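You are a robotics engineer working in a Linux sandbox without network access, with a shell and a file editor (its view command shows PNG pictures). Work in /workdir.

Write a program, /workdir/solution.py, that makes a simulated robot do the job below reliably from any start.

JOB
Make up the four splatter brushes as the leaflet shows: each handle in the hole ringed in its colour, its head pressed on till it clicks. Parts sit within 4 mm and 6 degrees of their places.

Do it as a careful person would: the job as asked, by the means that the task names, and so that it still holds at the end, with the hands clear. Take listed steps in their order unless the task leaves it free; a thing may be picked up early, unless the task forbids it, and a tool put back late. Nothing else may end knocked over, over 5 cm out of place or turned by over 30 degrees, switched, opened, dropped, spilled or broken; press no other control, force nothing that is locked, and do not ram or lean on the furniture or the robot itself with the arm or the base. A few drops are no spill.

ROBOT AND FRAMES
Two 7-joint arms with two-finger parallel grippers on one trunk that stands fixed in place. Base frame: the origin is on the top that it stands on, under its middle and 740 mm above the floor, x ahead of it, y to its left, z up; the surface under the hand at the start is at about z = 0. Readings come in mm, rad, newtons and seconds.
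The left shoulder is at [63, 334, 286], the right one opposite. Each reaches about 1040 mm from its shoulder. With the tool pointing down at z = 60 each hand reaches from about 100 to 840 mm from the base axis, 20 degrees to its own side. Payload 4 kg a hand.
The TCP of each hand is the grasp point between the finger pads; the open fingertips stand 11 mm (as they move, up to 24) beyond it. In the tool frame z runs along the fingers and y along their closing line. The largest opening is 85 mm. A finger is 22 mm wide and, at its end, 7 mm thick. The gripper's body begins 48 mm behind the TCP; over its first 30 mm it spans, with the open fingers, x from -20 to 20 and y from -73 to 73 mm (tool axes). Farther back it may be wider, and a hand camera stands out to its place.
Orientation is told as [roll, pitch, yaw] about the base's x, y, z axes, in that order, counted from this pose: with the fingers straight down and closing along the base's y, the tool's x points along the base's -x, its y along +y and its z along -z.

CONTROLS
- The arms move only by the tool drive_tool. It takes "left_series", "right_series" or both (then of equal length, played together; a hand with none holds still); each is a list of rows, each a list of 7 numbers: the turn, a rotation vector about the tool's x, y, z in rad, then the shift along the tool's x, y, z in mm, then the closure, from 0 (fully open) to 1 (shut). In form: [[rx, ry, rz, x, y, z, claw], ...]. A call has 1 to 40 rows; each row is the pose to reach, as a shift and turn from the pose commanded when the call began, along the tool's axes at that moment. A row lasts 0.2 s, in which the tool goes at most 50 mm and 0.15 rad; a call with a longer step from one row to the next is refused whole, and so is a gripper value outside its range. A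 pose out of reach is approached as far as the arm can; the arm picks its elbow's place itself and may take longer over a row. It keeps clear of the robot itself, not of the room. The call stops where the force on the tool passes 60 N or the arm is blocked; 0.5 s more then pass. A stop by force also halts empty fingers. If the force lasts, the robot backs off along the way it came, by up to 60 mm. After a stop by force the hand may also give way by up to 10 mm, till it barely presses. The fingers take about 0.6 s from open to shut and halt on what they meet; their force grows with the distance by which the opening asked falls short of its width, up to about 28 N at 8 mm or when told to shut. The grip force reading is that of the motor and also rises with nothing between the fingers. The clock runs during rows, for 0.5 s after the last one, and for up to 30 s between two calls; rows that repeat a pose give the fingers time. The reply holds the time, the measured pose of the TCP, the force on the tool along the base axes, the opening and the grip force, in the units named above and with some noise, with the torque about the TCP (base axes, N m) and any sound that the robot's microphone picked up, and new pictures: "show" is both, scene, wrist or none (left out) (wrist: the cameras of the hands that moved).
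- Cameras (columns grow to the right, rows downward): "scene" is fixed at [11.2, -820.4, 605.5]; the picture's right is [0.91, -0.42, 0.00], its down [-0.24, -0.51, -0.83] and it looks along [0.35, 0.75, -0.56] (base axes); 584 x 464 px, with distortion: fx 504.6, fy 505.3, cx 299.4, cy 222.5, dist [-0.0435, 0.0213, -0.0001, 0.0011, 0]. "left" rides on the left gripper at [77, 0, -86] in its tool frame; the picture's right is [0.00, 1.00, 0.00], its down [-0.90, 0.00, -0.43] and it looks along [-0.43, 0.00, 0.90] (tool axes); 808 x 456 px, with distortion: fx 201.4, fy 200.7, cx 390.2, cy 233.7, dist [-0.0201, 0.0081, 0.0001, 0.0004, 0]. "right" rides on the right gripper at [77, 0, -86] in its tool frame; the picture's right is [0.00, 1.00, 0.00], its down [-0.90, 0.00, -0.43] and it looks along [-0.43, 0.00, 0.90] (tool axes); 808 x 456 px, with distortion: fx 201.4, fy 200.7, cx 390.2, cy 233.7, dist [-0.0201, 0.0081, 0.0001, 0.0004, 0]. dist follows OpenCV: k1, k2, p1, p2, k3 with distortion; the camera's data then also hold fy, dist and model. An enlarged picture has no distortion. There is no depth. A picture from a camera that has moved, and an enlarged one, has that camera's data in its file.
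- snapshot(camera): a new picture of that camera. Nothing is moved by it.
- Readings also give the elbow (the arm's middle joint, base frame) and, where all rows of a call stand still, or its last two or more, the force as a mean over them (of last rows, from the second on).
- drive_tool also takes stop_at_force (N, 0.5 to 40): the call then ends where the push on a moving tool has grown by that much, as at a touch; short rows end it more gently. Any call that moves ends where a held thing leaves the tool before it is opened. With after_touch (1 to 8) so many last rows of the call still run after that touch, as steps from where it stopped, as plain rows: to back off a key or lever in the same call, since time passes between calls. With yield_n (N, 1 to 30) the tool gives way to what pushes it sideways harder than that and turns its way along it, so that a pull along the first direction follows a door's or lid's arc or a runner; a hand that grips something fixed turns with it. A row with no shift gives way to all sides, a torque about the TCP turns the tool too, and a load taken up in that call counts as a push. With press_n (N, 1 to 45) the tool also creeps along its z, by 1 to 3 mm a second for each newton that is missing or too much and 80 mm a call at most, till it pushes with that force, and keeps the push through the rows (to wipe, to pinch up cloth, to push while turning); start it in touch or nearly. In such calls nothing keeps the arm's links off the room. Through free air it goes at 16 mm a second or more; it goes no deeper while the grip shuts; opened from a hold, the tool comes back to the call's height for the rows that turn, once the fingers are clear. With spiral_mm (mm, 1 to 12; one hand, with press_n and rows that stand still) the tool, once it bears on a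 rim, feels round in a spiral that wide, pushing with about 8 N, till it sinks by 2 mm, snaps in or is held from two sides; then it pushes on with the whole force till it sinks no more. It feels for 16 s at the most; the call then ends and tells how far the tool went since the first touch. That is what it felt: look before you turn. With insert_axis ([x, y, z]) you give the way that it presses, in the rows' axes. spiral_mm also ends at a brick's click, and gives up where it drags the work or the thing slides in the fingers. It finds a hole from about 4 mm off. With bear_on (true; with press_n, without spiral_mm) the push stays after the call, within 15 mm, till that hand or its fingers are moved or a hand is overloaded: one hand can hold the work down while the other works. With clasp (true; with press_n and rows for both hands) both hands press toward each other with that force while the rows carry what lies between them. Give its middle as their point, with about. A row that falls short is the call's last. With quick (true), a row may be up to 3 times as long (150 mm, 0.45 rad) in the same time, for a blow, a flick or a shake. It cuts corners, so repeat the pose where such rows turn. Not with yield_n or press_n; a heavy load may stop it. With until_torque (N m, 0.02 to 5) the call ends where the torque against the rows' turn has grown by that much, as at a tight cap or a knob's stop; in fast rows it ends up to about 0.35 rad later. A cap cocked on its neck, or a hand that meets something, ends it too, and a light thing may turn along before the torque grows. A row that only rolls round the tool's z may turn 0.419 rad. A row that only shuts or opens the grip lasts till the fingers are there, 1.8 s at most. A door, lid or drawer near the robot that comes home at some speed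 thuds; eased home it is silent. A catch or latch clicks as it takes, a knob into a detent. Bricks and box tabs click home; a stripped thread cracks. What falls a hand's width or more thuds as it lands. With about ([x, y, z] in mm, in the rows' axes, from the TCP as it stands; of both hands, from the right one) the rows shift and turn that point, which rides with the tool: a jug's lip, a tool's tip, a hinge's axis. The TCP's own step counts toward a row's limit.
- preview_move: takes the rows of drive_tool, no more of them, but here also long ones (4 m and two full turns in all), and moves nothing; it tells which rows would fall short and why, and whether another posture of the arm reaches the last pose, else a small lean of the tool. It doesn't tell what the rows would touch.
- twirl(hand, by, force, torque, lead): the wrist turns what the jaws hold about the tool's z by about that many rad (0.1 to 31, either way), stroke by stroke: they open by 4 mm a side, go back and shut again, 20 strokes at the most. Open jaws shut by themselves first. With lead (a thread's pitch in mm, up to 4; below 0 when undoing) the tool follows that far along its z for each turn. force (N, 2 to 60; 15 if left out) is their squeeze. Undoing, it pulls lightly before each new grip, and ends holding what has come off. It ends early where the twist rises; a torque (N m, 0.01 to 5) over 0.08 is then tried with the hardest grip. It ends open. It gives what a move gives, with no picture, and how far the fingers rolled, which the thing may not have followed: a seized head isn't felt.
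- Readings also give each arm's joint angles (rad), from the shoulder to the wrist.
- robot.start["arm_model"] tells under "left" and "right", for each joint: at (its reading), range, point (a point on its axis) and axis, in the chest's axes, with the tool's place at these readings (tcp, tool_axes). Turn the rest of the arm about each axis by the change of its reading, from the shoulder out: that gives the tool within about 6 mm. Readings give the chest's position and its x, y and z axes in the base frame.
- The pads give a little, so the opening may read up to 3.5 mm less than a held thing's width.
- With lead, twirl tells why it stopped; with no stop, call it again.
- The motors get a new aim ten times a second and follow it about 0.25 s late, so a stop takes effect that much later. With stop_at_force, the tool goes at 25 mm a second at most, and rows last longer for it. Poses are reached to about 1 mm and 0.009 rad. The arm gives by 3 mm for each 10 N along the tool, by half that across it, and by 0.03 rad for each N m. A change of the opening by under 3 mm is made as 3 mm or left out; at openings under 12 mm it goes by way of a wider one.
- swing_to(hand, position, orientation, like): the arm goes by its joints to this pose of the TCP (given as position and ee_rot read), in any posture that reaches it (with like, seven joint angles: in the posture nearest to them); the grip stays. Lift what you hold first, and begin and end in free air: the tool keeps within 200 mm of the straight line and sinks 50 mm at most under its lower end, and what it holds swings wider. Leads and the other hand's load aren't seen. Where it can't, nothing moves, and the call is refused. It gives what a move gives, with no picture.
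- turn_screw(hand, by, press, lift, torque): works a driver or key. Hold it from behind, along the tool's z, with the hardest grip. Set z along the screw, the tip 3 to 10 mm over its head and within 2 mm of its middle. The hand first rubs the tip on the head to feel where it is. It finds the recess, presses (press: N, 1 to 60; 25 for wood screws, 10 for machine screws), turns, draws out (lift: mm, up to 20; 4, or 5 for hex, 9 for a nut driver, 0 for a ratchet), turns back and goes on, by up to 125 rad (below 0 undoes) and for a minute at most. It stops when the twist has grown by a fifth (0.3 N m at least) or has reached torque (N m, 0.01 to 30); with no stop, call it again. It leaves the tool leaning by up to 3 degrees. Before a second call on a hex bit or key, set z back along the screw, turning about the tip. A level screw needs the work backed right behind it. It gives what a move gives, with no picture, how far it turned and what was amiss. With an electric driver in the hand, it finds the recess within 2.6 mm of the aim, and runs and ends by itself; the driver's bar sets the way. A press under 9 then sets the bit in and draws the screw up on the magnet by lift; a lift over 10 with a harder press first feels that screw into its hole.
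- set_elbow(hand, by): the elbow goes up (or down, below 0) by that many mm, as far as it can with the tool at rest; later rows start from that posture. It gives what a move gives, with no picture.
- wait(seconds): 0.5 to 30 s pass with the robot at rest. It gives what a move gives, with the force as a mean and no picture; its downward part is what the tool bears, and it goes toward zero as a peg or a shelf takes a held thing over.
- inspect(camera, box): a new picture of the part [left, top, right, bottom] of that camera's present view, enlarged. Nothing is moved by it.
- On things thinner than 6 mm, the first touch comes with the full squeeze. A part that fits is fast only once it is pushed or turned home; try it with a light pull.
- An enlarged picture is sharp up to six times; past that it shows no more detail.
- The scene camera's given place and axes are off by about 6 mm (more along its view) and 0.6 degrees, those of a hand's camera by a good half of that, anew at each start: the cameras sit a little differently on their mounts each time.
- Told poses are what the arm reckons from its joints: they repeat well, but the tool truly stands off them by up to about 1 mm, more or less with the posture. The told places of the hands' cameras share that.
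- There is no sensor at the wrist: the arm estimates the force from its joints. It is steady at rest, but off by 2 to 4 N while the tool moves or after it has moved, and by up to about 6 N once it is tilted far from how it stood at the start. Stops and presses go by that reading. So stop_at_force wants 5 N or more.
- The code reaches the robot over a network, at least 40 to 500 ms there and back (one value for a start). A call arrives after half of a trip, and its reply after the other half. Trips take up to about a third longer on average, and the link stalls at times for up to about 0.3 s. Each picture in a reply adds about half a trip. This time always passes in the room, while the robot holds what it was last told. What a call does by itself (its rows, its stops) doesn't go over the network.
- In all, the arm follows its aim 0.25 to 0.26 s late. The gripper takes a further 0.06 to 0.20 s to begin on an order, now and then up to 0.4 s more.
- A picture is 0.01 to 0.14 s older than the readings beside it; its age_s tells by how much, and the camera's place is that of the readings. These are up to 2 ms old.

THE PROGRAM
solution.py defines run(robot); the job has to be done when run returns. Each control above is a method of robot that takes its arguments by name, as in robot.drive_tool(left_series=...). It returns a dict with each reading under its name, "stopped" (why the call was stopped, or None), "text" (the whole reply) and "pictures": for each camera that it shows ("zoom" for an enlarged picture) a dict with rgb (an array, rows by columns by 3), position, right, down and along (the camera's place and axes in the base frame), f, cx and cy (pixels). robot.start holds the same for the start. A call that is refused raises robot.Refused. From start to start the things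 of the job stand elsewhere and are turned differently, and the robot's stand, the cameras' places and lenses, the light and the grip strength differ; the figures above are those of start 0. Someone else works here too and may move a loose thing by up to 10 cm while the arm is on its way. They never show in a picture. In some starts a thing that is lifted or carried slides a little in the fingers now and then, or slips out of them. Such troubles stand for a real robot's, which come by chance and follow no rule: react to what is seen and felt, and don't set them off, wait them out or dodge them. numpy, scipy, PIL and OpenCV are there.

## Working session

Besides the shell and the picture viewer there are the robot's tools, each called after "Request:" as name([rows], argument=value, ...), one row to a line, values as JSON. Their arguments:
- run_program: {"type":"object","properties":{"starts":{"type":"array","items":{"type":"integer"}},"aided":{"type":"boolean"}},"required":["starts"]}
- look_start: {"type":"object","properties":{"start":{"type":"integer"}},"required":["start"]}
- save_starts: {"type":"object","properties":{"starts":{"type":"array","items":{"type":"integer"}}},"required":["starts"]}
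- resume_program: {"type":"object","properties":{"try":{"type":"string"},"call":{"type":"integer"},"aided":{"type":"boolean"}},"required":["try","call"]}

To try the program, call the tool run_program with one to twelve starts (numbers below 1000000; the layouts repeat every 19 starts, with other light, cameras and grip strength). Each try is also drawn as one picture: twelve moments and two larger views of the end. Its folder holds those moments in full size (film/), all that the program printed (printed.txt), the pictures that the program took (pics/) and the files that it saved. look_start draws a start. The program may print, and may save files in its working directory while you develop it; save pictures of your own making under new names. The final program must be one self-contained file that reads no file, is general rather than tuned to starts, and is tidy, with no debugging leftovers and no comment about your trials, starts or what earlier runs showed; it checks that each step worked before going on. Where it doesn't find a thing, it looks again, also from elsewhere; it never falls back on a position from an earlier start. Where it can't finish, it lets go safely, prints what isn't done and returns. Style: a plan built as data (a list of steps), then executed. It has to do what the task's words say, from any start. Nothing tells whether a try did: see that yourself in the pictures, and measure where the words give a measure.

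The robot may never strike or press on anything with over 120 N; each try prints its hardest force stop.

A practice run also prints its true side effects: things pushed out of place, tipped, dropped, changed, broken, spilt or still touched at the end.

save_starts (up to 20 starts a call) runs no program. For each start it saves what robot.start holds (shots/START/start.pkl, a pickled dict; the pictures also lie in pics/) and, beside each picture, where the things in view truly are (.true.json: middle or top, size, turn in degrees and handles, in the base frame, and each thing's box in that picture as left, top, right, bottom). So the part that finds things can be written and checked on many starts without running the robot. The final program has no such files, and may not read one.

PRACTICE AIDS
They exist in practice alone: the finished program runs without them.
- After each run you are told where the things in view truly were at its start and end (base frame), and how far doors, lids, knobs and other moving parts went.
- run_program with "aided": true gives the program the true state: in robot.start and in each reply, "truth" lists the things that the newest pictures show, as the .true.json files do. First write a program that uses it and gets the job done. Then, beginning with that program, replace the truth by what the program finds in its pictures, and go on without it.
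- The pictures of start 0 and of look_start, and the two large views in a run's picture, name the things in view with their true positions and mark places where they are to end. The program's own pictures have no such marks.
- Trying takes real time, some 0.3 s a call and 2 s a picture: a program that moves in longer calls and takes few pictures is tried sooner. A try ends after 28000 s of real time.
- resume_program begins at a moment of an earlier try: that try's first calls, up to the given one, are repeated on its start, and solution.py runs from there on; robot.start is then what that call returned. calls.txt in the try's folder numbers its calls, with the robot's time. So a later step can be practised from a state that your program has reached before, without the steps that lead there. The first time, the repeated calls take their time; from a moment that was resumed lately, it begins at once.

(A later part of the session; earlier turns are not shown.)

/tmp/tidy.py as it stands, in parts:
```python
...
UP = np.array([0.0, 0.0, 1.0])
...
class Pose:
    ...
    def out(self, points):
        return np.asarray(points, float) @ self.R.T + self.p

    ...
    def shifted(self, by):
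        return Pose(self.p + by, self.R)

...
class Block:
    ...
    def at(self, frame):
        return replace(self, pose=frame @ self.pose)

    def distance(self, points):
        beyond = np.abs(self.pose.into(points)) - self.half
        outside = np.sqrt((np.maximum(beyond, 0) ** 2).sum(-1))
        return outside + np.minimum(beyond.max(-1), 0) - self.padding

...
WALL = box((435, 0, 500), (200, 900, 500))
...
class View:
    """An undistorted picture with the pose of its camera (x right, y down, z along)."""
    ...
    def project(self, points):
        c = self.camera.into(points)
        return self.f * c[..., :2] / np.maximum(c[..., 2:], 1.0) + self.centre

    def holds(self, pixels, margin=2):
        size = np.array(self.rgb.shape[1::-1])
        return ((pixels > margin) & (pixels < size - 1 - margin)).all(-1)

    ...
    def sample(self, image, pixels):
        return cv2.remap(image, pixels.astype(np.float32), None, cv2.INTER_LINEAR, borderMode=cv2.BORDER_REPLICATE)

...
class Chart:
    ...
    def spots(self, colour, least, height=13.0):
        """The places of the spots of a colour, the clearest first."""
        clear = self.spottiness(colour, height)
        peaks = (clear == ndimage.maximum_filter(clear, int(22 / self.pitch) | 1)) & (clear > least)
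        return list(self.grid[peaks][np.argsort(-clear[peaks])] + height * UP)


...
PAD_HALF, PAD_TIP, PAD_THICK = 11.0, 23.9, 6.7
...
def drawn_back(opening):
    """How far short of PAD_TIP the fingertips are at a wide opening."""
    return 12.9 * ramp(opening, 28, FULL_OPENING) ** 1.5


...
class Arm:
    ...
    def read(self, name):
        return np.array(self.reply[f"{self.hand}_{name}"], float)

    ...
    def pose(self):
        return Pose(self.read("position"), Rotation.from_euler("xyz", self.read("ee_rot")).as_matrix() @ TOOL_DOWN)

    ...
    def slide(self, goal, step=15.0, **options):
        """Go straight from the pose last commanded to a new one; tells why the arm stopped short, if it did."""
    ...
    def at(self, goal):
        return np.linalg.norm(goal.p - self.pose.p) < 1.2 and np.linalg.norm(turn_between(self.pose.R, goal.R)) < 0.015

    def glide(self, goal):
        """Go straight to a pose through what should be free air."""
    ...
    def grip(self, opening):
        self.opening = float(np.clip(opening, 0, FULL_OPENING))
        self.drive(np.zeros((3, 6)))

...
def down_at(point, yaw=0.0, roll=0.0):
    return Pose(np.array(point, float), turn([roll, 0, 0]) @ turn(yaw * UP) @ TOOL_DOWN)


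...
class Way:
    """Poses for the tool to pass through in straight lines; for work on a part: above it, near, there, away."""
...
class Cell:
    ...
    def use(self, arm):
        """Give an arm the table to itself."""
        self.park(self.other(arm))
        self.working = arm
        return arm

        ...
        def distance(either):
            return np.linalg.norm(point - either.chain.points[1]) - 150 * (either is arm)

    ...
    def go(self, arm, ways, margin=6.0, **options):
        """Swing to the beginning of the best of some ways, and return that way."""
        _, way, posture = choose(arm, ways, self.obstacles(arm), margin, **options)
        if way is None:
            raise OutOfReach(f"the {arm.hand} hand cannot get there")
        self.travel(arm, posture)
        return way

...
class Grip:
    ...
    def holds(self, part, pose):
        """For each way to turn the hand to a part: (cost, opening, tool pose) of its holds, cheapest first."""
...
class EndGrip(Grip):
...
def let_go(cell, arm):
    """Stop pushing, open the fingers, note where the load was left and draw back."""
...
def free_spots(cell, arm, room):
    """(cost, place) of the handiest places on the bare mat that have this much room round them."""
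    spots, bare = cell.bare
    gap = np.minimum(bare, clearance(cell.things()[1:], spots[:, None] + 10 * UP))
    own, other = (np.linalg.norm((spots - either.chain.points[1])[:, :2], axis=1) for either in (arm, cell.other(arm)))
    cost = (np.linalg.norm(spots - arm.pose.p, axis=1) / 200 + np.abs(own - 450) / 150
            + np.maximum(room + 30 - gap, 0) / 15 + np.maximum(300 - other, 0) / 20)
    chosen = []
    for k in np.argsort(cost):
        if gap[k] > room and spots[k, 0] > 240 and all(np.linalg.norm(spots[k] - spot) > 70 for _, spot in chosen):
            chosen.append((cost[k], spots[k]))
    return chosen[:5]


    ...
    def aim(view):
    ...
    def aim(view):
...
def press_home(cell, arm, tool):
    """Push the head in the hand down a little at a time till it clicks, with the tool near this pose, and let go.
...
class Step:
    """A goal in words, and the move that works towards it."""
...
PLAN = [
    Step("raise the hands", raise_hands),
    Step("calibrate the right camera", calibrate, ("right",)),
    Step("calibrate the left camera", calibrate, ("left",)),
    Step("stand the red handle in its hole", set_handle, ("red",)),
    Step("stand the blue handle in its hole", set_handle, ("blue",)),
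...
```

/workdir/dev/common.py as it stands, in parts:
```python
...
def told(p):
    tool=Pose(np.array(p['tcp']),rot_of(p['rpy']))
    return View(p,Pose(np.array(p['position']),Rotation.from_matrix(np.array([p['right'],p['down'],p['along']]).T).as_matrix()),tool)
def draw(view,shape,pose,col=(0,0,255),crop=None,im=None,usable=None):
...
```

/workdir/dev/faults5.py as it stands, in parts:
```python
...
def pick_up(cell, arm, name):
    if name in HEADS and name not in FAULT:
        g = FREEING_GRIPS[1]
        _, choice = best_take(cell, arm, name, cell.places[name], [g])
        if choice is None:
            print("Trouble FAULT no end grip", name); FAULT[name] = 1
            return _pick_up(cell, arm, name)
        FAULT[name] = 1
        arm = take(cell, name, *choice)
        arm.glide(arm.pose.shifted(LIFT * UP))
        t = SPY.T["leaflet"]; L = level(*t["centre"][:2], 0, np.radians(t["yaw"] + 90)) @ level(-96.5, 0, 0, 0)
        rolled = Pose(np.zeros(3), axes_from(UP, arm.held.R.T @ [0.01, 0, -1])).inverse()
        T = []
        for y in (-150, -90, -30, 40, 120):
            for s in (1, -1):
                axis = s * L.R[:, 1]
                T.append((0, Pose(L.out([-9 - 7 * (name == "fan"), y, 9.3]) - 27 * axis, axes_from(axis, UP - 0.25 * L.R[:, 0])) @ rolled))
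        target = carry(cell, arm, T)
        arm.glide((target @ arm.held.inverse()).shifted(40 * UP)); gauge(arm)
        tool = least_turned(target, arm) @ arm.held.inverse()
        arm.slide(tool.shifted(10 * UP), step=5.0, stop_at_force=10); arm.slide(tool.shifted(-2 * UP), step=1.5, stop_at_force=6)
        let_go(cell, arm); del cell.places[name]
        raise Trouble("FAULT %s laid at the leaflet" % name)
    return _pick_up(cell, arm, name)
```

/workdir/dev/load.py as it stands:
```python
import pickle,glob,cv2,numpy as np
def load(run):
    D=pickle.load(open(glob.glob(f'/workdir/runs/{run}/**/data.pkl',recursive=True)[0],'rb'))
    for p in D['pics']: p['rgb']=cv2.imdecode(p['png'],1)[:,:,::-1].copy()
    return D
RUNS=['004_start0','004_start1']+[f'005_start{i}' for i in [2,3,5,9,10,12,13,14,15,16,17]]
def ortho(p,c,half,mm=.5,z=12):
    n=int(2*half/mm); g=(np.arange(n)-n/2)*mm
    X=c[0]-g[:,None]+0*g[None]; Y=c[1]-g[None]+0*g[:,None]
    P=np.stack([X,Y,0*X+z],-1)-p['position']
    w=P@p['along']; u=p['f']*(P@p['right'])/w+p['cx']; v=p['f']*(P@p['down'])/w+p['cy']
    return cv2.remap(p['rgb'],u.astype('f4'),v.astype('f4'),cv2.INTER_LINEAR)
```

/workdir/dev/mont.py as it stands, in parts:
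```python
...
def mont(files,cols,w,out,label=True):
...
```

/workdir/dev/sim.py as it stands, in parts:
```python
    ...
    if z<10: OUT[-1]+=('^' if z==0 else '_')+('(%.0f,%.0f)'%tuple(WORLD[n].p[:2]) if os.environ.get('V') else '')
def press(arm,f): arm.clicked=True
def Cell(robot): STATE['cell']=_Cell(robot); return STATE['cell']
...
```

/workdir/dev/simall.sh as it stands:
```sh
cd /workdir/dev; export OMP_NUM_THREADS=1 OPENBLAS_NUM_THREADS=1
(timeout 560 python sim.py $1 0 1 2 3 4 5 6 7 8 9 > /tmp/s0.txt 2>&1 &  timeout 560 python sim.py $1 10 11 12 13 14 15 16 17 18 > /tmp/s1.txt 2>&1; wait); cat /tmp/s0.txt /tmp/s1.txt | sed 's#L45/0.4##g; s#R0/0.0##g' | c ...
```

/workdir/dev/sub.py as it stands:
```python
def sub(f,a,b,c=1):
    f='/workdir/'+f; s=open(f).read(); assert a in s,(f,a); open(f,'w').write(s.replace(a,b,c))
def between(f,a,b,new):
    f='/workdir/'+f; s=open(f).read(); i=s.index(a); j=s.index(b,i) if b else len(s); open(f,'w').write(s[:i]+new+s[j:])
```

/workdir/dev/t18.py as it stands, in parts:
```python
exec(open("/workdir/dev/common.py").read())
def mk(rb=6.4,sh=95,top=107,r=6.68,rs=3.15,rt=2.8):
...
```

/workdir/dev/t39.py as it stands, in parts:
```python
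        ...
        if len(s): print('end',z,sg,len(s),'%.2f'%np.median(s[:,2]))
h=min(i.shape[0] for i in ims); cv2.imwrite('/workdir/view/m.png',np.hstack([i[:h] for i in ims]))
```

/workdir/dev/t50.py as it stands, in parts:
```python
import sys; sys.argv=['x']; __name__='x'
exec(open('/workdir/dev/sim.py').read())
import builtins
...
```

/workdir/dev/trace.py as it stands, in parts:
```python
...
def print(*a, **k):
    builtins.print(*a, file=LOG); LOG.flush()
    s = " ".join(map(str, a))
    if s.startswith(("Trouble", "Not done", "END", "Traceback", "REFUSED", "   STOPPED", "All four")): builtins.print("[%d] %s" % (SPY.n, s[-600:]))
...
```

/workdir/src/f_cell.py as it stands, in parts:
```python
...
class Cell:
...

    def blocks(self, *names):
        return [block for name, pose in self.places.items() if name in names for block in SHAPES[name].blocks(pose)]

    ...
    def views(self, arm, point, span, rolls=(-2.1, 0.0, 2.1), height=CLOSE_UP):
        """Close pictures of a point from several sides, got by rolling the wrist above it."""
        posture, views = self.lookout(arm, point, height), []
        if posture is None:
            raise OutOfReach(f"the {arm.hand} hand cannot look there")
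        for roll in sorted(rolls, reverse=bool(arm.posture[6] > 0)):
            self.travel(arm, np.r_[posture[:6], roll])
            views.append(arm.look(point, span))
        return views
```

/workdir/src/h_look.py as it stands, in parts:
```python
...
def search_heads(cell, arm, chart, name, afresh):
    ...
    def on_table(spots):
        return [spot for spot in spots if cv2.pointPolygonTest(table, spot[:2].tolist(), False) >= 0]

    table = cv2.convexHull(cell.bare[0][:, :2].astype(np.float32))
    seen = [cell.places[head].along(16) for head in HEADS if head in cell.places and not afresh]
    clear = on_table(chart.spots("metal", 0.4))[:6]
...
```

```bash
cd /workdir && python - <<'E'
exec(open('/workdir/dev/sub.py').read())
sub('src/f_cell.py','''    def blocks(self, *names):''','''    def inland(self, points):
        """How far some points are inside the rim of the table, as far as that was seen."""
        rim = cv2.convexHull(self.bare[0][:, :2].astype(np.float32))
        return np.array([cv2.pointPolygonTest(rim, point[:2].tolist(), True) for point in points])

    def blocks(self, *names):''')
sub('src/h_look.py','''        return [spot for spot in spots if cv2.pointPolygonTest(table, spot[:2].tolist(), False) >= 0]

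    table = cv2.convexHull(cell.bare[0][:, :2].astype(np.float32))
''','''        return list(itertools.compress(spots, cell.inland(spots) >= 0))

''')
sub('src/i_work.py','''            + np.maximum(room + 30 - gap, 0) / 15 + np.maximum(300 - other, 0) / 20)
''','''            + np.maximum(room + 30 - gap, 0) / 15 + np.maximum(300 - other, 0) / 20
            + np.maximum(160 - cell.inland(spots), 0) / 35)
''')
E
bash dev/final.sh /tmp/tidy.py; V=1 bash dev/simall.sh 0
```

```text
undefined set()
1850 lines; over 120: 0 max 120
 0 red bluL52/0.7 bla yelL45/0.5 flaR60/0.4^(466,-188) fla 
      the flat head onto the red handle: the flat head did not go onto its spigot 
      the flat head onto the red handle: the flat head did not go onto its spigot^(250,28) fla 
      the flat head onto the red handle: the flat head did not go onto its spigot 
      the flat head onto the red handle: the flat head did not go onto its spigot^(250,28) fla 
      the flat head onto the red handle: the flat head did not go onto its spigot 
      the flat head onto the red handle: the flat head did not go onto its spigot^(250,28) fla 
      the flat head onto the red handle: the flat head did not go onto its spigot 
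      the flat head onto the red handle: the flat head did not go onto its spigot^(250,28) fla 
      the flat head onto the red handle: the flat head did not go onto its spigot 
      the flat head onto the red handle: the flat head did not go onto its spigot^(250,28) fla 
      the flat head onto the red handle: the flat head did not go onto its spigot 
      the flat head onto the red handle: the flat head did not go onto its spigot^(250,28) fla 
      the flat head onto the red handle: the flat head did not go onto its spigot^(466,-188) 
      Not done: press the flat head onto the red handle 
      Not done: press the stencil head onto the blue handle 
      Not done: press the fan head onto the black handle 
      Not done: press the round head onto the yellow handle | sw260 hi459 17s
 1 redL60/3.9 bluR52/6.6 blaL60/1.8 yelR38/5.6 flaR60/0.0^(448,-332) fla 
      the flat head onto the red handle: the flat head did not go onto its spigot 
      the flat head onto the red handle: the flat head did not go onto its spigot^(448,-332) fla 
      the flat head onto the red handle: the flat head did not go onto its spigot 
      the flat head onto the red handle: the flat head did not go onto its spigot^(448,-332) fla 
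      the flat head onto the red handle: the flat head did not go onto its spigot 
      the flat head onto the red handle: the flat head did not go onto its spigot^(376,-26) fla 
      the flat head onto the red handle: the flat head did not go onto its spigot 
      the flat head onto the red handle: the flat head did not go onto its spigot^(448,-332) fla 
      the flat head onto the red handle: the flat head did not go onto its spigot 
      the flat head onto the red handle: the flat head did not go onto its spigot^(448,-332) fla 
      the flat head onto the red handle: the flat head did not go onto its spigot 
      the flat head onto the red handle: the flat head did not go onto its spigot^(376,-26) fla 
      the flat head onto the red handle: the flat head did not go onto its spigot^(358,100) 
      Not done: press the flat head onto the red handle 
      Not done: press the stencil head onto the blue handle 
      Not done: press the fan head onto the black handle 
      Not done: press the round head onto the yellow handle | sw281 hi451 26s
 2 red bluL52/2.0 bla yel flaR60/0.8^(448,-332) fla 
      the flat head onto the red handle: the flat head did not go onto its spigot 
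      the flat head onto the red handle: the flat head did not go onto its spigot^(430,-314) fla 
      the flat head onto the red handle: the flat head did not go onto its spigot 
      the flat head onto the red handle: the flat head did not go onto its spigot^(430,-314) fla 
      the flat head onto the red handle: the flat head did not go onto its spigot 
      the flat head onto the red handle: the flat head did not go onto its spigot^(430,-314) fla 
      the flat head onto the red handle: the flat head did not go onto its spigot 
      the flat head onto the red handle: the flat head did not go onto its spigot^(430,-314) fla 
      the flat head onto the red handle: the flat head did not go onto its spigot 
      the flat head onto the red handle: the flat head did not go onto its spigot^(430,-314) fla 
      the flat head onto the red handle: the flat head did not go onto its spigot 
      the flat head onto the red handle: the flat head did not go onto its spigot^(430,-314) fla 
      the flat head onto the red handle: the flat head did not go onto its spigot^(358,154) 
      Not done: press the flat head onto the red handle 
      Not done: press the stencil head onto the blue handle 
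      Not done: press the fan head onto the black handle 
      Not done: press the round head onto the yellow handle | sw246 hi440 14s
 3 red blu blaL52/0.7 yel flaR60/4.8^(430,28) fla 
      the flat head onto the red handle: the flat head did not go onto its spigot 
      the flat head onto the red handle: the flat head did not go onto its spigot^(430,-314) fla 
      the flat head onto the red handle: the flat head did not go onto its spigot 
      the flat head onto the red handle: the flat head did not go onto its spigot^(430,-314) fla 
      the flat head onto the red handle: the flat head did not go onto its spigot 
      the flat head onto the red handle: the flat head did not go onto its spigot^(412,10) fla 
      the flat head onto the red handle: the flat head did not go onto its spigot 
      the flat head onto the red handle: the flat head did not go onto its spigot^(430,-314) fla 
      the flat head onto the red handle: the flat head did not go onto its spigot 
      the flat head onto the red handle: the flat head did not go onto its spigot^(430,-314) fla 
      the flat head onto the red handle: the flat head did not go onto its spigot 
      the flat head onto the red handle: the flat head did not go onto its spigot^(430,-314) fla 
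      the flat head onto the red handle: the flat head did not go onto its spigot^(412,10) 
      Not done: press the flat head onto the red handle 
      Not done: press the stencil head onto the blue handle 
      Not done: press the fan head onto the black handle 
      Not done: press the round head onto the yellow handle | sw244 hi440 16s
 4 redL52/0.7 blu blaL52/0.7 yel flaR60/0.8^(430,-422) fla 
      the flat head onto the red handle: the flat head did not go onto its spigot 
      the flat head onto the red handle: the flat head did not go onto its spigot^(250,100) fla 
      the flat head onto the red handle: the flat head did not go onto its spigot 
      the flat head onto the red handle: the flat head did not go onto its spigot^(250,100) fla 
      the flat head onto the red handle: the flat head did not go onto its spigot 
      the flat head onto the red handle: the flat head did not go onto its spigot^(250,100) fla 
      the flat head onto the red handle: the flat head did not go onto its spigot 
      the flat head onto the red handle: the flat head did not go onto its spigot^(250,100) fla 
      the flat head onto the red handle: the flat head did not go onto its spigot 
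      the flat head onto the red handle: the flat head did not go onto its spigot^(250,100) fla 
      the flat head onto the red handle: the flat head did not go onto its spigot 
      the flat head onto the red handle: the flat head did not go onto its spigot^(250,100) fla 
      the flat head onto the red handle: the flat head did not go onto its spigot^(430,-422) 
      Not done: press the flat head onto the red handle 
      Not done: press the stencil head onto the blue handle 
      Not done: press the fan head onto the black handle 
      Not done: press the round head onto the yellow handle | sw231 hi448 14s
 5 red bluL52/0.7 bla yelL52/0.7 flaR45/1.3^(394,-98) fla 
      the flat head onto the red handle: the flat head did not go onto its spigot 
      the flat head onto the red handle: the flat head did not go onto its spigot^(394,-44) fla 
      the flat head onto the red handle: the flat head did not go onto its spigot 
      the flat head onto the red handle: the flat head did not go onto its spigot^(394,-44) fla 
      the flat head onto the red handle: the flat head did not go onto its spigot 
      the flat head onto the red handle: the flat head did not go onto its spigot^(394,-44) fla 
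      the flat head onto the red handle: the flat head did not go onto its spigot 
      the flat head onto the red handle: the flat head did not go onto its spigot^(394,-44) fla 
      the flat head onto the red handle: the flat head did not go onto its spigot 
      the flat head onto the red handle: the flat head did not go onto its spigot^(394,-44) fla 
      the flat head onto the red handle: the flat head did not go onto its spigot 
      the flat head onto the red handle: the flat head did not go onto its spigot^(394,-44) fla 
      the flat head onto the red handle: the flat head did not go onto its spigot^(304,-80) 
      Not done: press the flat head onto the red handle 
      Not done: press the stencil head onto the blue handle 
      Not done: press the fan head onto the black handle 
      Not done: press the round head onto the yellow handle | sw250 hi458 17s
 6 red bluL52/0.7 bla yelL52/0.7 flaR60/0.4^(430,-98) fla 
      the flat head onto the red handle: the flat head did not go onto its spigot 
      the flat head onto the red handle: the flat head did not go onto its spigot^(430,-98) fla 
      the flat head onto the red handle: the flat head did not go onto its spigot 
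      the flat head onto the red handle: the flat head did not go onto its spigot^(430,-98) fla 
      the flat head onto the red handle: the flat head did not go onto its spigot 
      the flat head onto the red handle: the flat head did not go onto its spigot^(430,-98) fla 
      the flat head onto the red handle: the flat head did not go onto its spigot 
      the flat head onto the red handle: the flat head did not go onto its spigot^(430,-98) fla 
      the flat head onto the red handle: the flat head did not go onto its spigot 
      the flat head onto the red handle: the flat head did not go onto its spigot^(430,-98) fla 
      the flat head onto the red handle: the flat head did not go onto its spigot 
      the flat head onto the red handle: the flat head did not go onto its spigot^(430,-98) fla 
      the flat head onto the red handle: the flat head did not go onto its spigot^(430,-26) 
      Not done: press the flat head onto the red handle 
      Not done: press the stencil head onto the blue handle 
      Not done: press the fan head onto the black handle 
      Not done: press the round head onto the yellow handle | sw238 hi447 17s
 7 redL52/0.7 bluL45/0.6 blaL52/0.7 yel flaR110/9.6_(439,-109) flaR65/0.6^(448,-440) fla 
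      the flat head onto the red handle: the flat head did not go onto its spigot 
      the flat head onto the red handle: the flat head did not go onto its spigot^(448,-440) fla 
      the flat head onto the red handle: the flat head did not go onto its spigot 
      the flat head onto the red handle: the flat head did not go onto its spigot^(448,-440) fla 
      the flat head onto the red handle: the flat head did not go onto its spigot 
      the flat head onto the red handle: the flat head did not go onto its spigot^(412,-116) fla 
      the flat head onto the red handle: the flat head did not go onto its spigot 
      the flat head onto the red handle: the flat head did not go onto its spigot^(448,-440) fla 
      the flat head onto the red handle: the flat head did not go onto its spigot 
      the flat head onto the red handle: the flat head did not go onto its spigot^(448,-440) fla 
      the flat head onto the red handle: the flat head did not go onto its spigot 
      the flat head onto the red handle: the flat head did not go onto its spigot^(412,-116) fla 
      the flat head onto the red handle: the flat head did not go onto its spigot^(304,-134) 
      Not done: press the flat head onto the red handle 
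      Not done: press the stencil head onto the blue handle 
      Not done: press the fan head onto the black handle 
      Not done: press the round head onto the yellow handle | sw256 hi440 19s
 8 red blu blaL60/1.3 yelL45/0.6 flaR60/0.0^(448,-458) fla 
      the flat head onto the red handle: the flat head did not go onto its spigot 
      the flat head onto the red handle: the flat head did not go onto its spigot^(250,82) fla 
      the flat head onto the red handle: the flat head did not go onto its spigot 
      the flat head onto the red handle: the flat head did not go onto its spigot^(250,82) fla 
      the flat head onto the red handle: the flat head did not go onto its spigot 
      the flat head onto the red handle: the flat head did not go onto its spigot^(250,82) fla 
      the flat head onto the red handle: the flat head did not go onto its spigot 
      the flat head onto the red handle: the flat head did not go onto its spigot^(250,82) fla 
      the flat head onto the red handle: the flat head did not go onto its spigot 
      the flat head onto the red handle: the flat head did not go onto its spigot^(250,82) fla 
      the flat head onto the red handle: the flat head did not go onto its spigot 
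      the flat head onto the red handle: the flat head did not go onto its spigot^(250,82) fla 
      the flat head onto the red handle: the flat head did not go onto its spigot^(340,64) 
      Not done: press the flat head onto the red handle 
      Not done: press the stencil head onto the blue handle 
      Not done: press the fan head onto the black handle 
      Not done: press the round head onto the yellow handle | sw248 hi440 19s
 9 red blu blaL45/1.7 yelL38/1.8 flaR110/8.2_(383,-50) flaL60/2.5^(376,118) fla 
      the flat head onto the red handle: the flat head did not go onto its spigot 
      the flat head onto the red handle: the flat head did not go onto its spigot^(430,-422) fla 
      the flat head onto the red handle: the flat head did not go onto its spigot 
      the flat head onto the red handle: the flat head did not go onto its spigot^(430,-422) fla 
      the flat head onto the red handle: the flat head did not go onto its spigot 
      the flat head onto the red handle: the flat head did not go onto its spigot^(358,-80) fla 
      the flat head onto the red handle: the flat head did not go onto its spigot 
      the flat head onto the red handle: the flat head did not go onto its spigot^(430,-422) fla 
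      the flat head onto the red handle: the flat head did not go onto its spigot 
      the flat head onto the red handle: the flat head did not go onto its spigot^(430,-422) fla 
      the flat head onto the red handle: the flat head did not go onto its spigot 
      the flat head onto the red handle: the flat head did not go onto its spigot^(358,-80) fla 
      the flat head onto the red handle: the flat head did not go onto its spigot^(430,-386) 
      Not done: press the flat head onto the red handle 
      Not done: press the stencil head onto the blue handle 
      Not done: press the fan head onto the black handle 
      Not done: press the round head onto the yellow handle | sw263 hi440 27s
10 redL52/0.7 blu bla yel flaR60/0.6^(430,-8) fla 
      the flat head onto the red handle: the flat head did not go onto its spigot 
      the flat head onto the red handle: the flat head did not go onto its spigot^(430,-368) fla 
      the flat head onto the red handle: the flat head did not go onto its spigot 
      the flat head onto the red handle: the flat head did not go onto its spigot^(430,-368) fla 
      the flat head onto the red handle: the flat head did not go onto its spigot 
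      the flat head onto the red handle: the flat head did not go onto its spigot^(430,-8) fla 
      the flat head onto the red handle: the flat head did not go onto its spigot 
      the flat head onto the red handle: the flat head did not go onto its spigot^(430,-368) fla 
      the flat head onto the red handle: the flat head did not go onto its spigot 
      the flat head onto the red handle: the flat head did not go onto its spigot^(430,-368) fla 
      the flat head onto the red handle: the flat head did not go onto its spigot 
      the flat head onto the red handle: the flat head did not go onto its spigot^(430,-368) fla 
      the flat head onto the red handle: the flat head did not go onto its spigot^(430,-8) 
      Not done: press the flat head onto the red handle 
      Not done: press the stencil head onto the blue handle 
      Not done: press the fan head onto the black handle 
      Not done: press the round head onto the yellow handle | sw252 hi440 18s
11 red blu bla yelL60/1.3 flaR55/0.4^(340,-224) fla 
      the flat head onto the red handle: the flat head did not go onto its spigot 
      the flat head onto the red handle: the flat head did not go onto its spigot^(250,10) fla 
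      the flat head onto the red handle: the flat head did not go onto its spigot 
      the flat head onto the red handle: the flat head did not go onto its spigot^(250,10) fla 
      the flat head onto the red handle: the flat head did not go onto its spigot 
      the flat head onto the red handle: the flat head did not go onto its spigot^(250,10) fla 
      the flat head onto the red handle: the flat head did not go onto its spigot 
      the flat head onto the red handle: the flat head did not go onto its spigot^(250,10) fla 
      the flat head onto the red handle: the flat head did not go onto its spigot 
      the flat head onto the red handle: the flat head did not go onto its spigot^(250,10) fla 
      the flat head onto the red handle: the flat head did not go onto its spigot 
      the flat head onto the red handle: the flat head did not go onto its spigot^(250,10) fla 
      the flat head onto the red handle: the flat head did not go onto its spigot^(340,10) 
      Not done: press the flat head onto the red handle 
      Not done: press the stencil head onto the blue handle 
      Not done: press the fan head onto the black handle 
      Not done: press the round head onto the yellow handle | sw248 hi461 16s
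12 redL45/1.2 bluR52/3.2 bla yelL38/3.1 flaR90/6.5_(454,-436) flaR65/3.3^(430,-422) fla 
      the flat head onto the red handle: the flat head did not go onto its spigot 
      the flat head onto the red handle: the flat head did not go onto its spigot^(430,-422) fla 
      the flat head onto the red handle: the flat head did not go onto its spigot 
      the flat head onto the red handle: the flat head did not go onto its spigot^(430,-422) fla 
      the flat head onto the red handle: the flat head did not go onto its spigot 
      the flat head onto the red handle: the flat head did not go onto its spigot^(430,-422) fla 
      the flat head onto the red handle: the flat head did not go onto its spigot 
      the flat head onto the red handle: the flat head did not go onto its spigot^(430,-422) fla 
      the flat head onto the red handle: the flat head did not go onto its spigot 
      the flat head onto the red handle: the flat head did not go onto its spigot^(430,-422) fla 
      the flat head onto the red handle: the flat head did not go onto its spigot 
      the flat head onto the red handle: the flat head did not go onto its spigot^(430,-422) fla 
      the flat head onto the red handle: the flat head did not go onto its spigot^(250,118) 
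      Not done: press the flat head onto the red handle 
      Not done: press the stencil head onto the blue handle 
      Not done: press the fan head onto the black handle 
      Not done: press the round head onto the yellow handle | sw276 hi448 20s
13 red bluL52/1.0 blaL52/0.7 yel flaR60/0.3^(448,-440) fla 
      the flat head onto the red handle: the flat head did not go onto its spigot 
      the flat head onto the red handle: the flat head did not go onto its spigot^(286,-8) fla 
      the flat head onto the red handle: the flat head did not go onto its spigot 
      the flat head onto the red handle: the flat head did not go onto its spigot^(286,-8) fla 
      the flat head onto the red handle: the flat head did not go onto its spigot 
      the flat head onto the red handle: the flat head did not go onto its spigot^(286,-8) fla 
      the flat head onto the red handle: the flat head did not go onto its spigot 
      the flat head onto the red handle: the flat head did not go onto its spigot^(286,-8) fla 
      the flat head onto the red handle: the flat head did not go onto its spigot 
      the flat head onto the red handle: the flat head did not go onto its spigot^(286,-8) fla 
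      the flat head onto the red handle: the flat head did not go onto its spigot 
      the flat head onto the red handle: the flat head did not go onto its spigot^(286,-8) fla 
      the flat head onto the red handle: the flat head did not go onto its spigot^(430,-368) 
      Not done: press the flat head onto the red handle 
      Not done: press the stencil head onto the blue handle 
      Not done: press the fan head onto the black handle 
      Not done: press the round head onto the yellow handle | sw264 hi455 16s
14 redL52/0.7 blu bla yel flaR90/6.5_(449,-114) flaR65/0.6^(430,-80) fla 
      the flat head onto the red handle: the flat head did not go onto its spigot 
      the flat head onto the red handle: the flat head did not go onto its spigot^(430,-80) fla 
      the flat head onto the red handle: the flat head did not go onto its spigot 
      the flat head onto the red handle: the flat head did not go onto its spigot^(430,-80) fla 
      the flat head onto the red handle: the flat head did not go onto its spigot 
      the flat head onto the red handle: the flat head did not go onto its spigot^(430,-80) fla 
      the flat head onto the red handle: the flat head did not go onto its spigot 
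      the flat head onto the red handle: the flat head did not go onto its spigot^(430,-80) fla 
      the flat head onto the red handle: the flat head did not go onto its spigot 
      the flat head onto the red handle: the flat head did not go onto its spigot^(430,-80) fla 
      the flat head onto the red handle: the flat head did not go onto its spigot 
      the flat head onto the red handle: the flat head did not go onto its spigot^(430,-80) fla 
      the flat head onto the red handle: the flat head did not go onto its spigot^(448,10) 
      Not done: press the flat head onto the red handle 
      Not done: press the stencil head onto the blue handle 
      Not done: press the fan head onto the black handle 
      Not done: press the round head onto the yellow handle | sw246 hi442 21s
15 redL45/0.5 blu blaL52/0.7 yel flaR90/6.5_(428,-39) flaR65/0.6^(412,-62) fla 
      the flat head onto the red handle: the flat head did not go onto its spigot 
      the flat head onto the red handle: the flat head did not go onto its spigot^(430,-80) fla 
      the flat head onto the red handle: the flat head did not go onto its spigot 
      the flat head onto the red handle: the flat head did not go onto its spigot^(430,-80) fla 
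      the flat head onto the red handle: the flat head did not go onto its spigot 
      the flat head onto the red handle: the flat head did not go onto its spigot^(430,-80) fla 
      the flat head onto the red handle: the flat head did not go onto its spigot 
      the flat head onto the red handle: the flat head did not go onto its spigot^(430,-80) fla 
      the flat head onto the red handle: the flat head did not go onto its spigot 
      the flat head onto the red handle: the flat head did not go onto its spigot^(430,-80) fla 
      the flat head onto the red handle: the flat head did not go onto its spigot 
      the flat head onto the red handle: the flat head did not go onto its spigot^(430,-80) fla 
      the flat head onto the red handle: the flat head did not go onto its spigot^(322,-98) 
      Not done: press the flat head onto the red handle 
      Not done: press the stencil head onto the blue handle 
      Not done: press the fan head onto the black handle 
      Not done: press the round head onto the yellow handle | sw251 hi440 20s
16 red bluL52/0.7 bla yel flaR60/0.3^(304,-134) fla 
      the flat head onto the red handle: the flat head did not go onto its spigot 
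      the flat head onto the red handle: the flat head did not go onto its spigot^(304,-134) fla 
      the flat head onto the red handle: the flat head did not go onto its spigot 
      the flat head onto the red handle: the flat head did not go onto its spigot^(304,-134) fla 
      the flat head onto the red handle: the flat head did not go onto its spigot 
      the flat head onto the red handle: the flat head did not go onto its spigot^(304,-134) fla 
      the flat head onto the red handle: the flat head did not go onto its spigot 
      the flat head onto the red handle: the flat head did not go onto its spigot^(304,-134) fla 
      the flat head onto the red handle: the flat head did not go onto its spigot 
      the flat head onto the red handle: the flat head did not go onto its spigot^(304,-134) fla 
      the flat head onto the red handle: the flat head did not go onto its spigot 
      the flat head onto the red handle: the flat head did not go onto its spigot^(304,-134) fla 
      the flat head onto the red handle: the flat head did not go onto its spigot^(250,64) 
      Not done: press the flat head onto the red handle 
      Not done: press the stencil head onto the blue handle 
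      Not done: press the fan head onto the black handle 
      Not done: press the round head onto the yellow handle | sw243 hi440 21s
17 (short) redL52/0.7 blu blaL52/0.7 yelL52/0.7 flaR60/0.0^(250,-116) fla 
      the flat head onto the red handle: the flat head did not go onto its spigot 
      the flat head onto the red handle: the flat head did not go onto its spigot^(250,46) fla 
      the flat head onto the red handle: the flat head did not go onto its spigot 
      the flat head onto the red handle: the flat head did not go onto its spigot^(250,46) fla 
      the flat head onto the red handle: the flat head did not go onto its spigot 
      the flat head onto the red handle: the flat head did not go onto its spigot^(250,46) fla 
      the flat head onto the red handle: the flat head did not go onto its spigot 
      the flat head onto the red handle: the flat head did not go onto its spigot^(250,46) fla 
      the flat head onto the red handle: the flat head did not go onto its spigot 
      the flat head onto the red handle: the flat head did not go onto its spigot^(250,46) fla 
      the flat head onto the red handle: the flat head did not go onto its spigot 
      the flat head onto the red handle: the flat head did not go onto its spigot^(250,46) fla 
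      the flat head onto the red handle: the flat head did not go onto its spigot^(250,-62) 
      Not done: press the flat head onto the red handle 
      Not done: press the stencil head onto the blue handle 
      Not done: press the fan head onto the black handle 
      Not done: press the round head onto the yellow handle | sw240 hi447 16s
18 redL52/0.7 blu blaL52/0.7 yel flaR60/0.8^(430,-134) fla 
      the flat head onto the red handle: the flat head did not go onto its spigot 
      the flat head onto the red handle: the flat head did not go onto its spigot^(268,64) fla 
      the flat head onto the red handle: the flat head did not go onto its spigot 
      the flat head onto the red handle: the flat head did not go onto its spigot^(268,64) fla 
      the flat head onto the red handle: the flat head did not go onto its spigot 
      the flat head onto the red handle: the flat head did not go onto its spigot^(268,64) fla 
      the flat head onto the red handle: the flat head did not go onto its spigot 
      the flat head onto the red handle: the flat head did not go onto its spigot^(268,64) fla 
      the flat head onto the red handle: the flat head did not go onto its spigot 
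      the flat head onto the red handle: the flat head did not go onto its spigot^(268,64) fla 
      the flat head onto the red handle: the flat head did not go onto its spigot 
      the flat head onto the red handle: the flat head did not go onto its spigot^(268,64) fla 
      the flat head onto the red handle: the flat head did not go onto its spigot^(430,-134) 
      Not done: press the flat head onto the red handle 
      Not done: press the stencil head onto the blue handle 
      Not done: press the fan head onto the black handle 
      Not done: press the round head onto the yellow handle | sw237 hi453 15s
```

```bash
cd /workdir && python - <<'E'
exec(open('/workdir/dev/sub.py').read())
between('src/f_cell.py','    def inland(','    def blocks(self, *names)','')
sub('src/h_look.py','''        return list(itertools.compress(spots, cell.inland(spots) >= 0))

''','''        return [spot for spot in spots if cv2.pointPolygonTest(table, spot[:2].tolist(), False) >= 0]

    table = cv2.convexHull(cell.bare[0][:, :2].astype(np.float32))
''')
between('src/i_work.py','    cost = (np.linalg.norm(spots - arm.pose.p','    chosen = []','''    edge = np.minimum(spots[:, 1] - spots[:, 1].min(), spots[:, 1].max() - spots[:, 1])
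    cost = (np.linalg.norm(spots - arm.pose.p, axis=1) / 200 + np.abs(own - 450) / 150
            + np.maximum([room + 30 - gap, 300 - other, 170 - edge], 0).T @ [1 / 15, 1 / 20, 1 / 40])
''')
sub('dev/sim.py','def press(arm,f): arm.clicked=True','def press_home(cell,arm,tool): cell.fitted.add(arm.load); let_go(cell,arm)')
E
bash dev/final.sh /tmp/tidy.py; V=1 bash dev/simall.sh 0 | head -40
```

```text
undefined set()
1846 lines; over 120: 0 max 120
 0 red bluL52/0.7 bla yelL45/0.5 flaR60/0.4^(466,-188) fla steL65/3.1^(466,-188) ste fanR90/6.5_(488,-171) fanR65/0.6^(466,-188) fan rouR60/0.4^(466,-188) rou | sw214 hi261 18s
 1 redL60/3.9 bluR52/6.6 blaL60/1.8 yelR38/5.6 flaR60/0.0^(502,-296) fla steR125/8.3_(373,-0) steR60/0.0^(502,-296) ste fanR125/8.3_(506,-323) fanR65/3.5^(520,-296) fan rouR60/0.8^(502,-296) rou | sw264 hi270 31s
 2 red bluL52/2.0 bla yel flaR60/0.8^(520,-296) fla steR90/6.5_(544,-286) steR60/0.0^(520,-296) ste fanL60/3.3^(448,136) fan rouR40/4.1^(520,-296) rou | sw202 hi311 17s
 3 red blu blaL52/0.7 yel flaR60/4.8^(520,-296) fla steL60/2.5^(466,28) ste fanR60/0.0^(520,-296) fan rouR60/0.0^(520,-296) rou | sw215 hi292 16s
 4 redL52/0.7 blu blaL52/0.7 yel flaR60/0.8^(520,-404) fla steR60/0.5^(520,-404) ste fanR60/0.8^(520,-404) fan rouR65/0.6^(520,-404) rou | sw181 hi261 16s
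 5 red bluL52/0.7 bla yelL52/0.7 flaR45/1.3^(520,-404) fla steR60/0.0^(394,-170) ste fanR60/0.8^(520,-404) fan rouR45/1.7^(520,-404) rou | sw187 hi319 17s
 6 red bluL52/0.7 bla yelL52/0.7 flaR60/0.4^(520,-422) fla steL60/2.5^(430,-98) ste fanR60/0.7^(430,-98) fan rouR60/0.8^(520,-422) rou | sw184 hi295 17s
 7 redL52/0.7 bluL45/0.6 blaL52/0.7 yel flaR110/9.6_(439,-109) flaR65/0.6^(502,-422) fla steR60/0.0^(502,-422) ste fanR110/7.7_(529,-419) fanR60/0.0^(502,-422) fan rouR60/0.8^(502,-422) rou | sw199 hi261 18s
 8 red blu blaL60/1.3 yelL45/0.6 flaR60/0.0^(448,-458) fla steR60/0.0^(484,-476) ste fanR65/1.4^(484,-476) fan rouR40/1.2^(250,82) rou | sw186 hi311 23s
 9 red blu blaL45/1.7 yelL38/1.8 flaR110/8.2_(383,-50) flaL60/2.5^(520,316) flaL0/2.5 steR125/8.8_(371,-40) steL60/2.5^(502,244) steL0/2.5 fanR40/1.2^(502,-368) fan rouR55/0.3^(502,-368) rou | sw235 hi261 36s
10 redL52/0.7 blu bla yel flaR60/0.6^(520,-350) fla steR70/11.3_(544,-358) steR60/0.0^(520,-350) ste fanR125/8.3_(521,-378) fanR60/0.0^(520,-350) fan rouR60/0.8^(430,-8) rou | sw218 hi261 19s
11 red blu bla yelL60/1.3 flaR55/0.4^(502,-404) fla steL60/2.5^(250,10) ste fanR110/8.0_(527,-416) fanR60/0.0^(502,-404) fan rouR55/0.3^(502,-404) rou | sw215 hi261 19s
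12 redL45/1.2 bluR52/3.2 bla yelL38/3.1 flaR90/6.5_(529,-400) flaR65/0.6^(502,-404) fla steR90/6.5_(526,-396) steR65/0.6^(502,-404) ste fanR110/7.7_(527,-416) fanR60/0.0^(502,-404) fan rouR125/8.3_(500,-433) rouR60/0.0^(502,-404) rou | sw220 hi261 24s
13 red bluL52/1.0 blaL52/0.7 yel flaR60/0.3^(502,-404) fla steR60/5.0^(502,-404) ste fanR45/0.9^(502,-386) fan rouR60/2.7^(502,-368) rou | sw207 hi261 17s
14 redL52/0.7 blu bla yel flaR90/6.5_(475,-129) flaR65/0.6^(448,-116) fla steR60/0.0^(448,-134) ste fanR60/0.0^(376,-134) fan rouL55/3.6^(412,-98) rou | sw201 hi261 21s
15 redL45/0.5 blu blaL52/0.7 yel flaR90/6.5_(428,-39) flaR65/0.6^(412,-62) fla steR60/0.0^(358,-134) ste fanL60/4.6^(430,-26) fan rouR55/3.2^(358,-134) rou | sw192 hi261 20s
16 red bluL52/0.7 bla yel flaR60/0.3^(304,-134) fla steL55/3.3^(448,64) ste fanR65/5.2^(304,-134) fan rouR60/2.8^(520,-440) rou | sw178 hi267 15s
17 (short) redL52/0.7 blu blaL52/0.7 yelL52/0.7 flaR60/0.0^(520,-404) fla steR60/0.0^(520,-404) ste fanR60/0.0^(520,-404) fan rouR65/0.6^(520,-404) rou | sw197 hi270 16s
18 redL52/0.7 blu blaL52/0.7 yel flaR60/0.8^(466,-116) fla steR45/4.0^(466,-116) ste fanR90/6.8_(493,-111) fanR60/0.0^(466,-116) fan rouR110/7.7_(495,-110) rouR60/0.0^(466,-116) rou | sw203 hi261 19s
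```

```bash
cd /workdir && ls shots | tr '\n' ' '; ls shots/1 shots/1/pics; cat > /tmp/far.py <<'E'
exec(open('/workdir/dev/common.py').read())
ims=[]
for s in range(0,12):
    S=pickle.load(open(f'/workdir/shots/{s}/start.pkl','rb'))
    xs,ys=np.arange(-50,1000,4.),np.arange(-950,500,4.)
    g=np.stack(np.meshgrid(xs,ys,[0.],indexing='ij'),-1)[:,:,0]
    p=S['pictures']['scene']; R=np.array([p['right'],p['down'],p['along']]).T
    v=View(p,Pose(np.array(p['position']),R),None,[])
    px=v.project(g); im=np.ascontiguousarray((v.holds(px)[...,None]*v.sample(v.rgb,px))[::-1,::-1,::-1].astype('u1'))
    def P(x,y): return (int((ys[-1]-y)/4),int((xs[-1]-x)/4))
    for x in (500,600,700,800): cv2.line(im,P(x,-950),P(x,-880),(0,255,255))
    cv2.putText(im,str(s),(3,18),0,.6,(0,255,255),1); ims.append(im)
mont(ims,4,380,'/workdir/view/m.png')
E
python /tmp/far.py
```

```text
0 1 10 100 101 102 103 104 105 106 107 108 109 11 110 111 112 113 114 115 116 117 118 12 13 14 15 16 17 18 19 2 29 3 38 4 48 5 6 7 8 9 shots/1:
pics
start.pkl

shots/1/pics:
000_left.json
000_left.png
000_left.true.json
000_right.json
000_right.png
000_right.true.json
000_scene.json
000_scene.png
000_scene.true.json
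```

View /workdir/view/m.png

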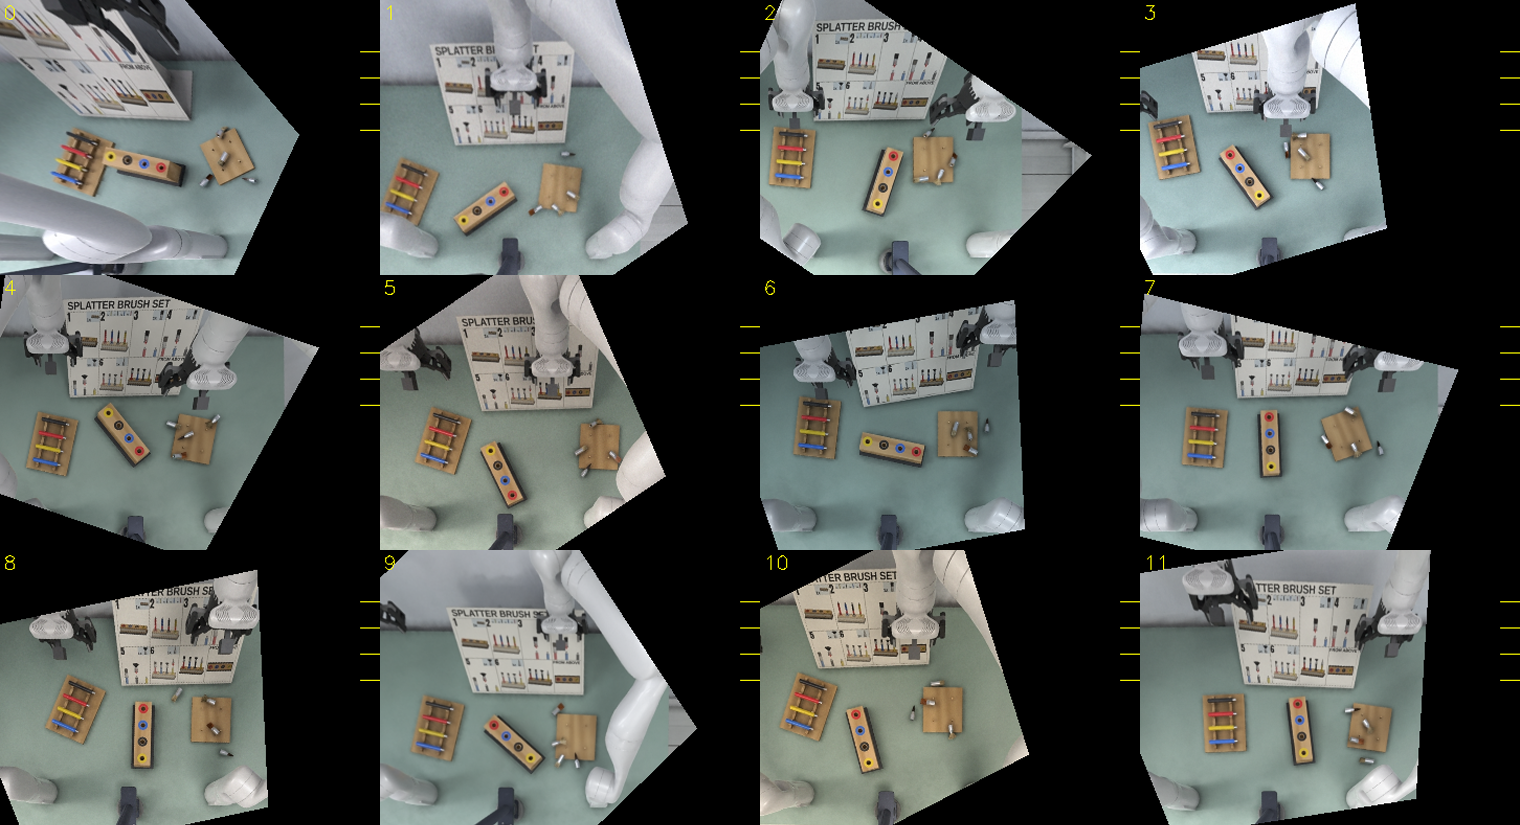

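```bash
cd /workdir && python - <<'E'
exec(open('/workdir/dev/sub.py').read())
between('src/i_work.py','    edge = np.minimum(spots[:, 1]','    chosen = []','''    y = spots[:, 1]
    edge = np.min([y - y.min(), y.max() - y, WALL.at(cell.places["leaflet"]).distance(spots) - 20], axis=0)
    cost = (np.linalg.norm(spots - arm.pose.p, axis=1) / 200 + np.abs(own - 450) / 150
            + np.maximum(room + 30 - gap, 0) / 15 + np.maximum(300 - other, 0) / 20 + np.maximum(170 - edge, 0) / 40)
''')
E
bash dev/final.sh /tmp/tidy.py
cat >> dev/faults5.py <<'E'
def touch(cell):
    arm = cell.use(cell.arms["right"]); spot = free_spots(cell, arm, 80)[0][1]
    cell.go(arm, [Way((down_at(spot + 60 * UP),))])
    for o in (17, 28, 40, 52, 59, 70, 85):
        arm.grip(o); arm.glide(down_at(spot + (PAD_TIP - drawn_back(o) + 6) * UP)); f0 = arm.read("ft_force")[2]; out = []
        for _ in range(10):
            arm.slide(arm.aim.shifted(-1.5 * UP)); out.append((round(arm.pose.p[2], 1), round(arm.read("ft_force")[2] - f0, 1)))
            if out[-1][1] > 6: break
        print("Trouble TOUCH", o, arm.width, "model %.1f" % (PAD_TIP - drawn_back(arm.width)), [tuple(map(float, v)) for v in out[-3:]])
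        arm.slide(down_at(spot + 45 * UP))
    arm.slide(down_at(spot + 160 * UP))
    return True
PLAN.insert(7, Step("touch", touch))
E
sed -i 's/if name in HEADS and name not in FAULT:/if name in HEADS and name not in FAULT and not is_upright(cell.places[name]):/; s/print("Trouble FAULT no end grip", name); FAULT\[name\] = 1/print("Trouble FAULT no end grip", name)/' dev/faults5.py
bash dev/build.sh dev/trace.py dev/faults5.py
```

```text
undefined set()
1847 lines; over 120: 0 max 120
1969 solution.py
```

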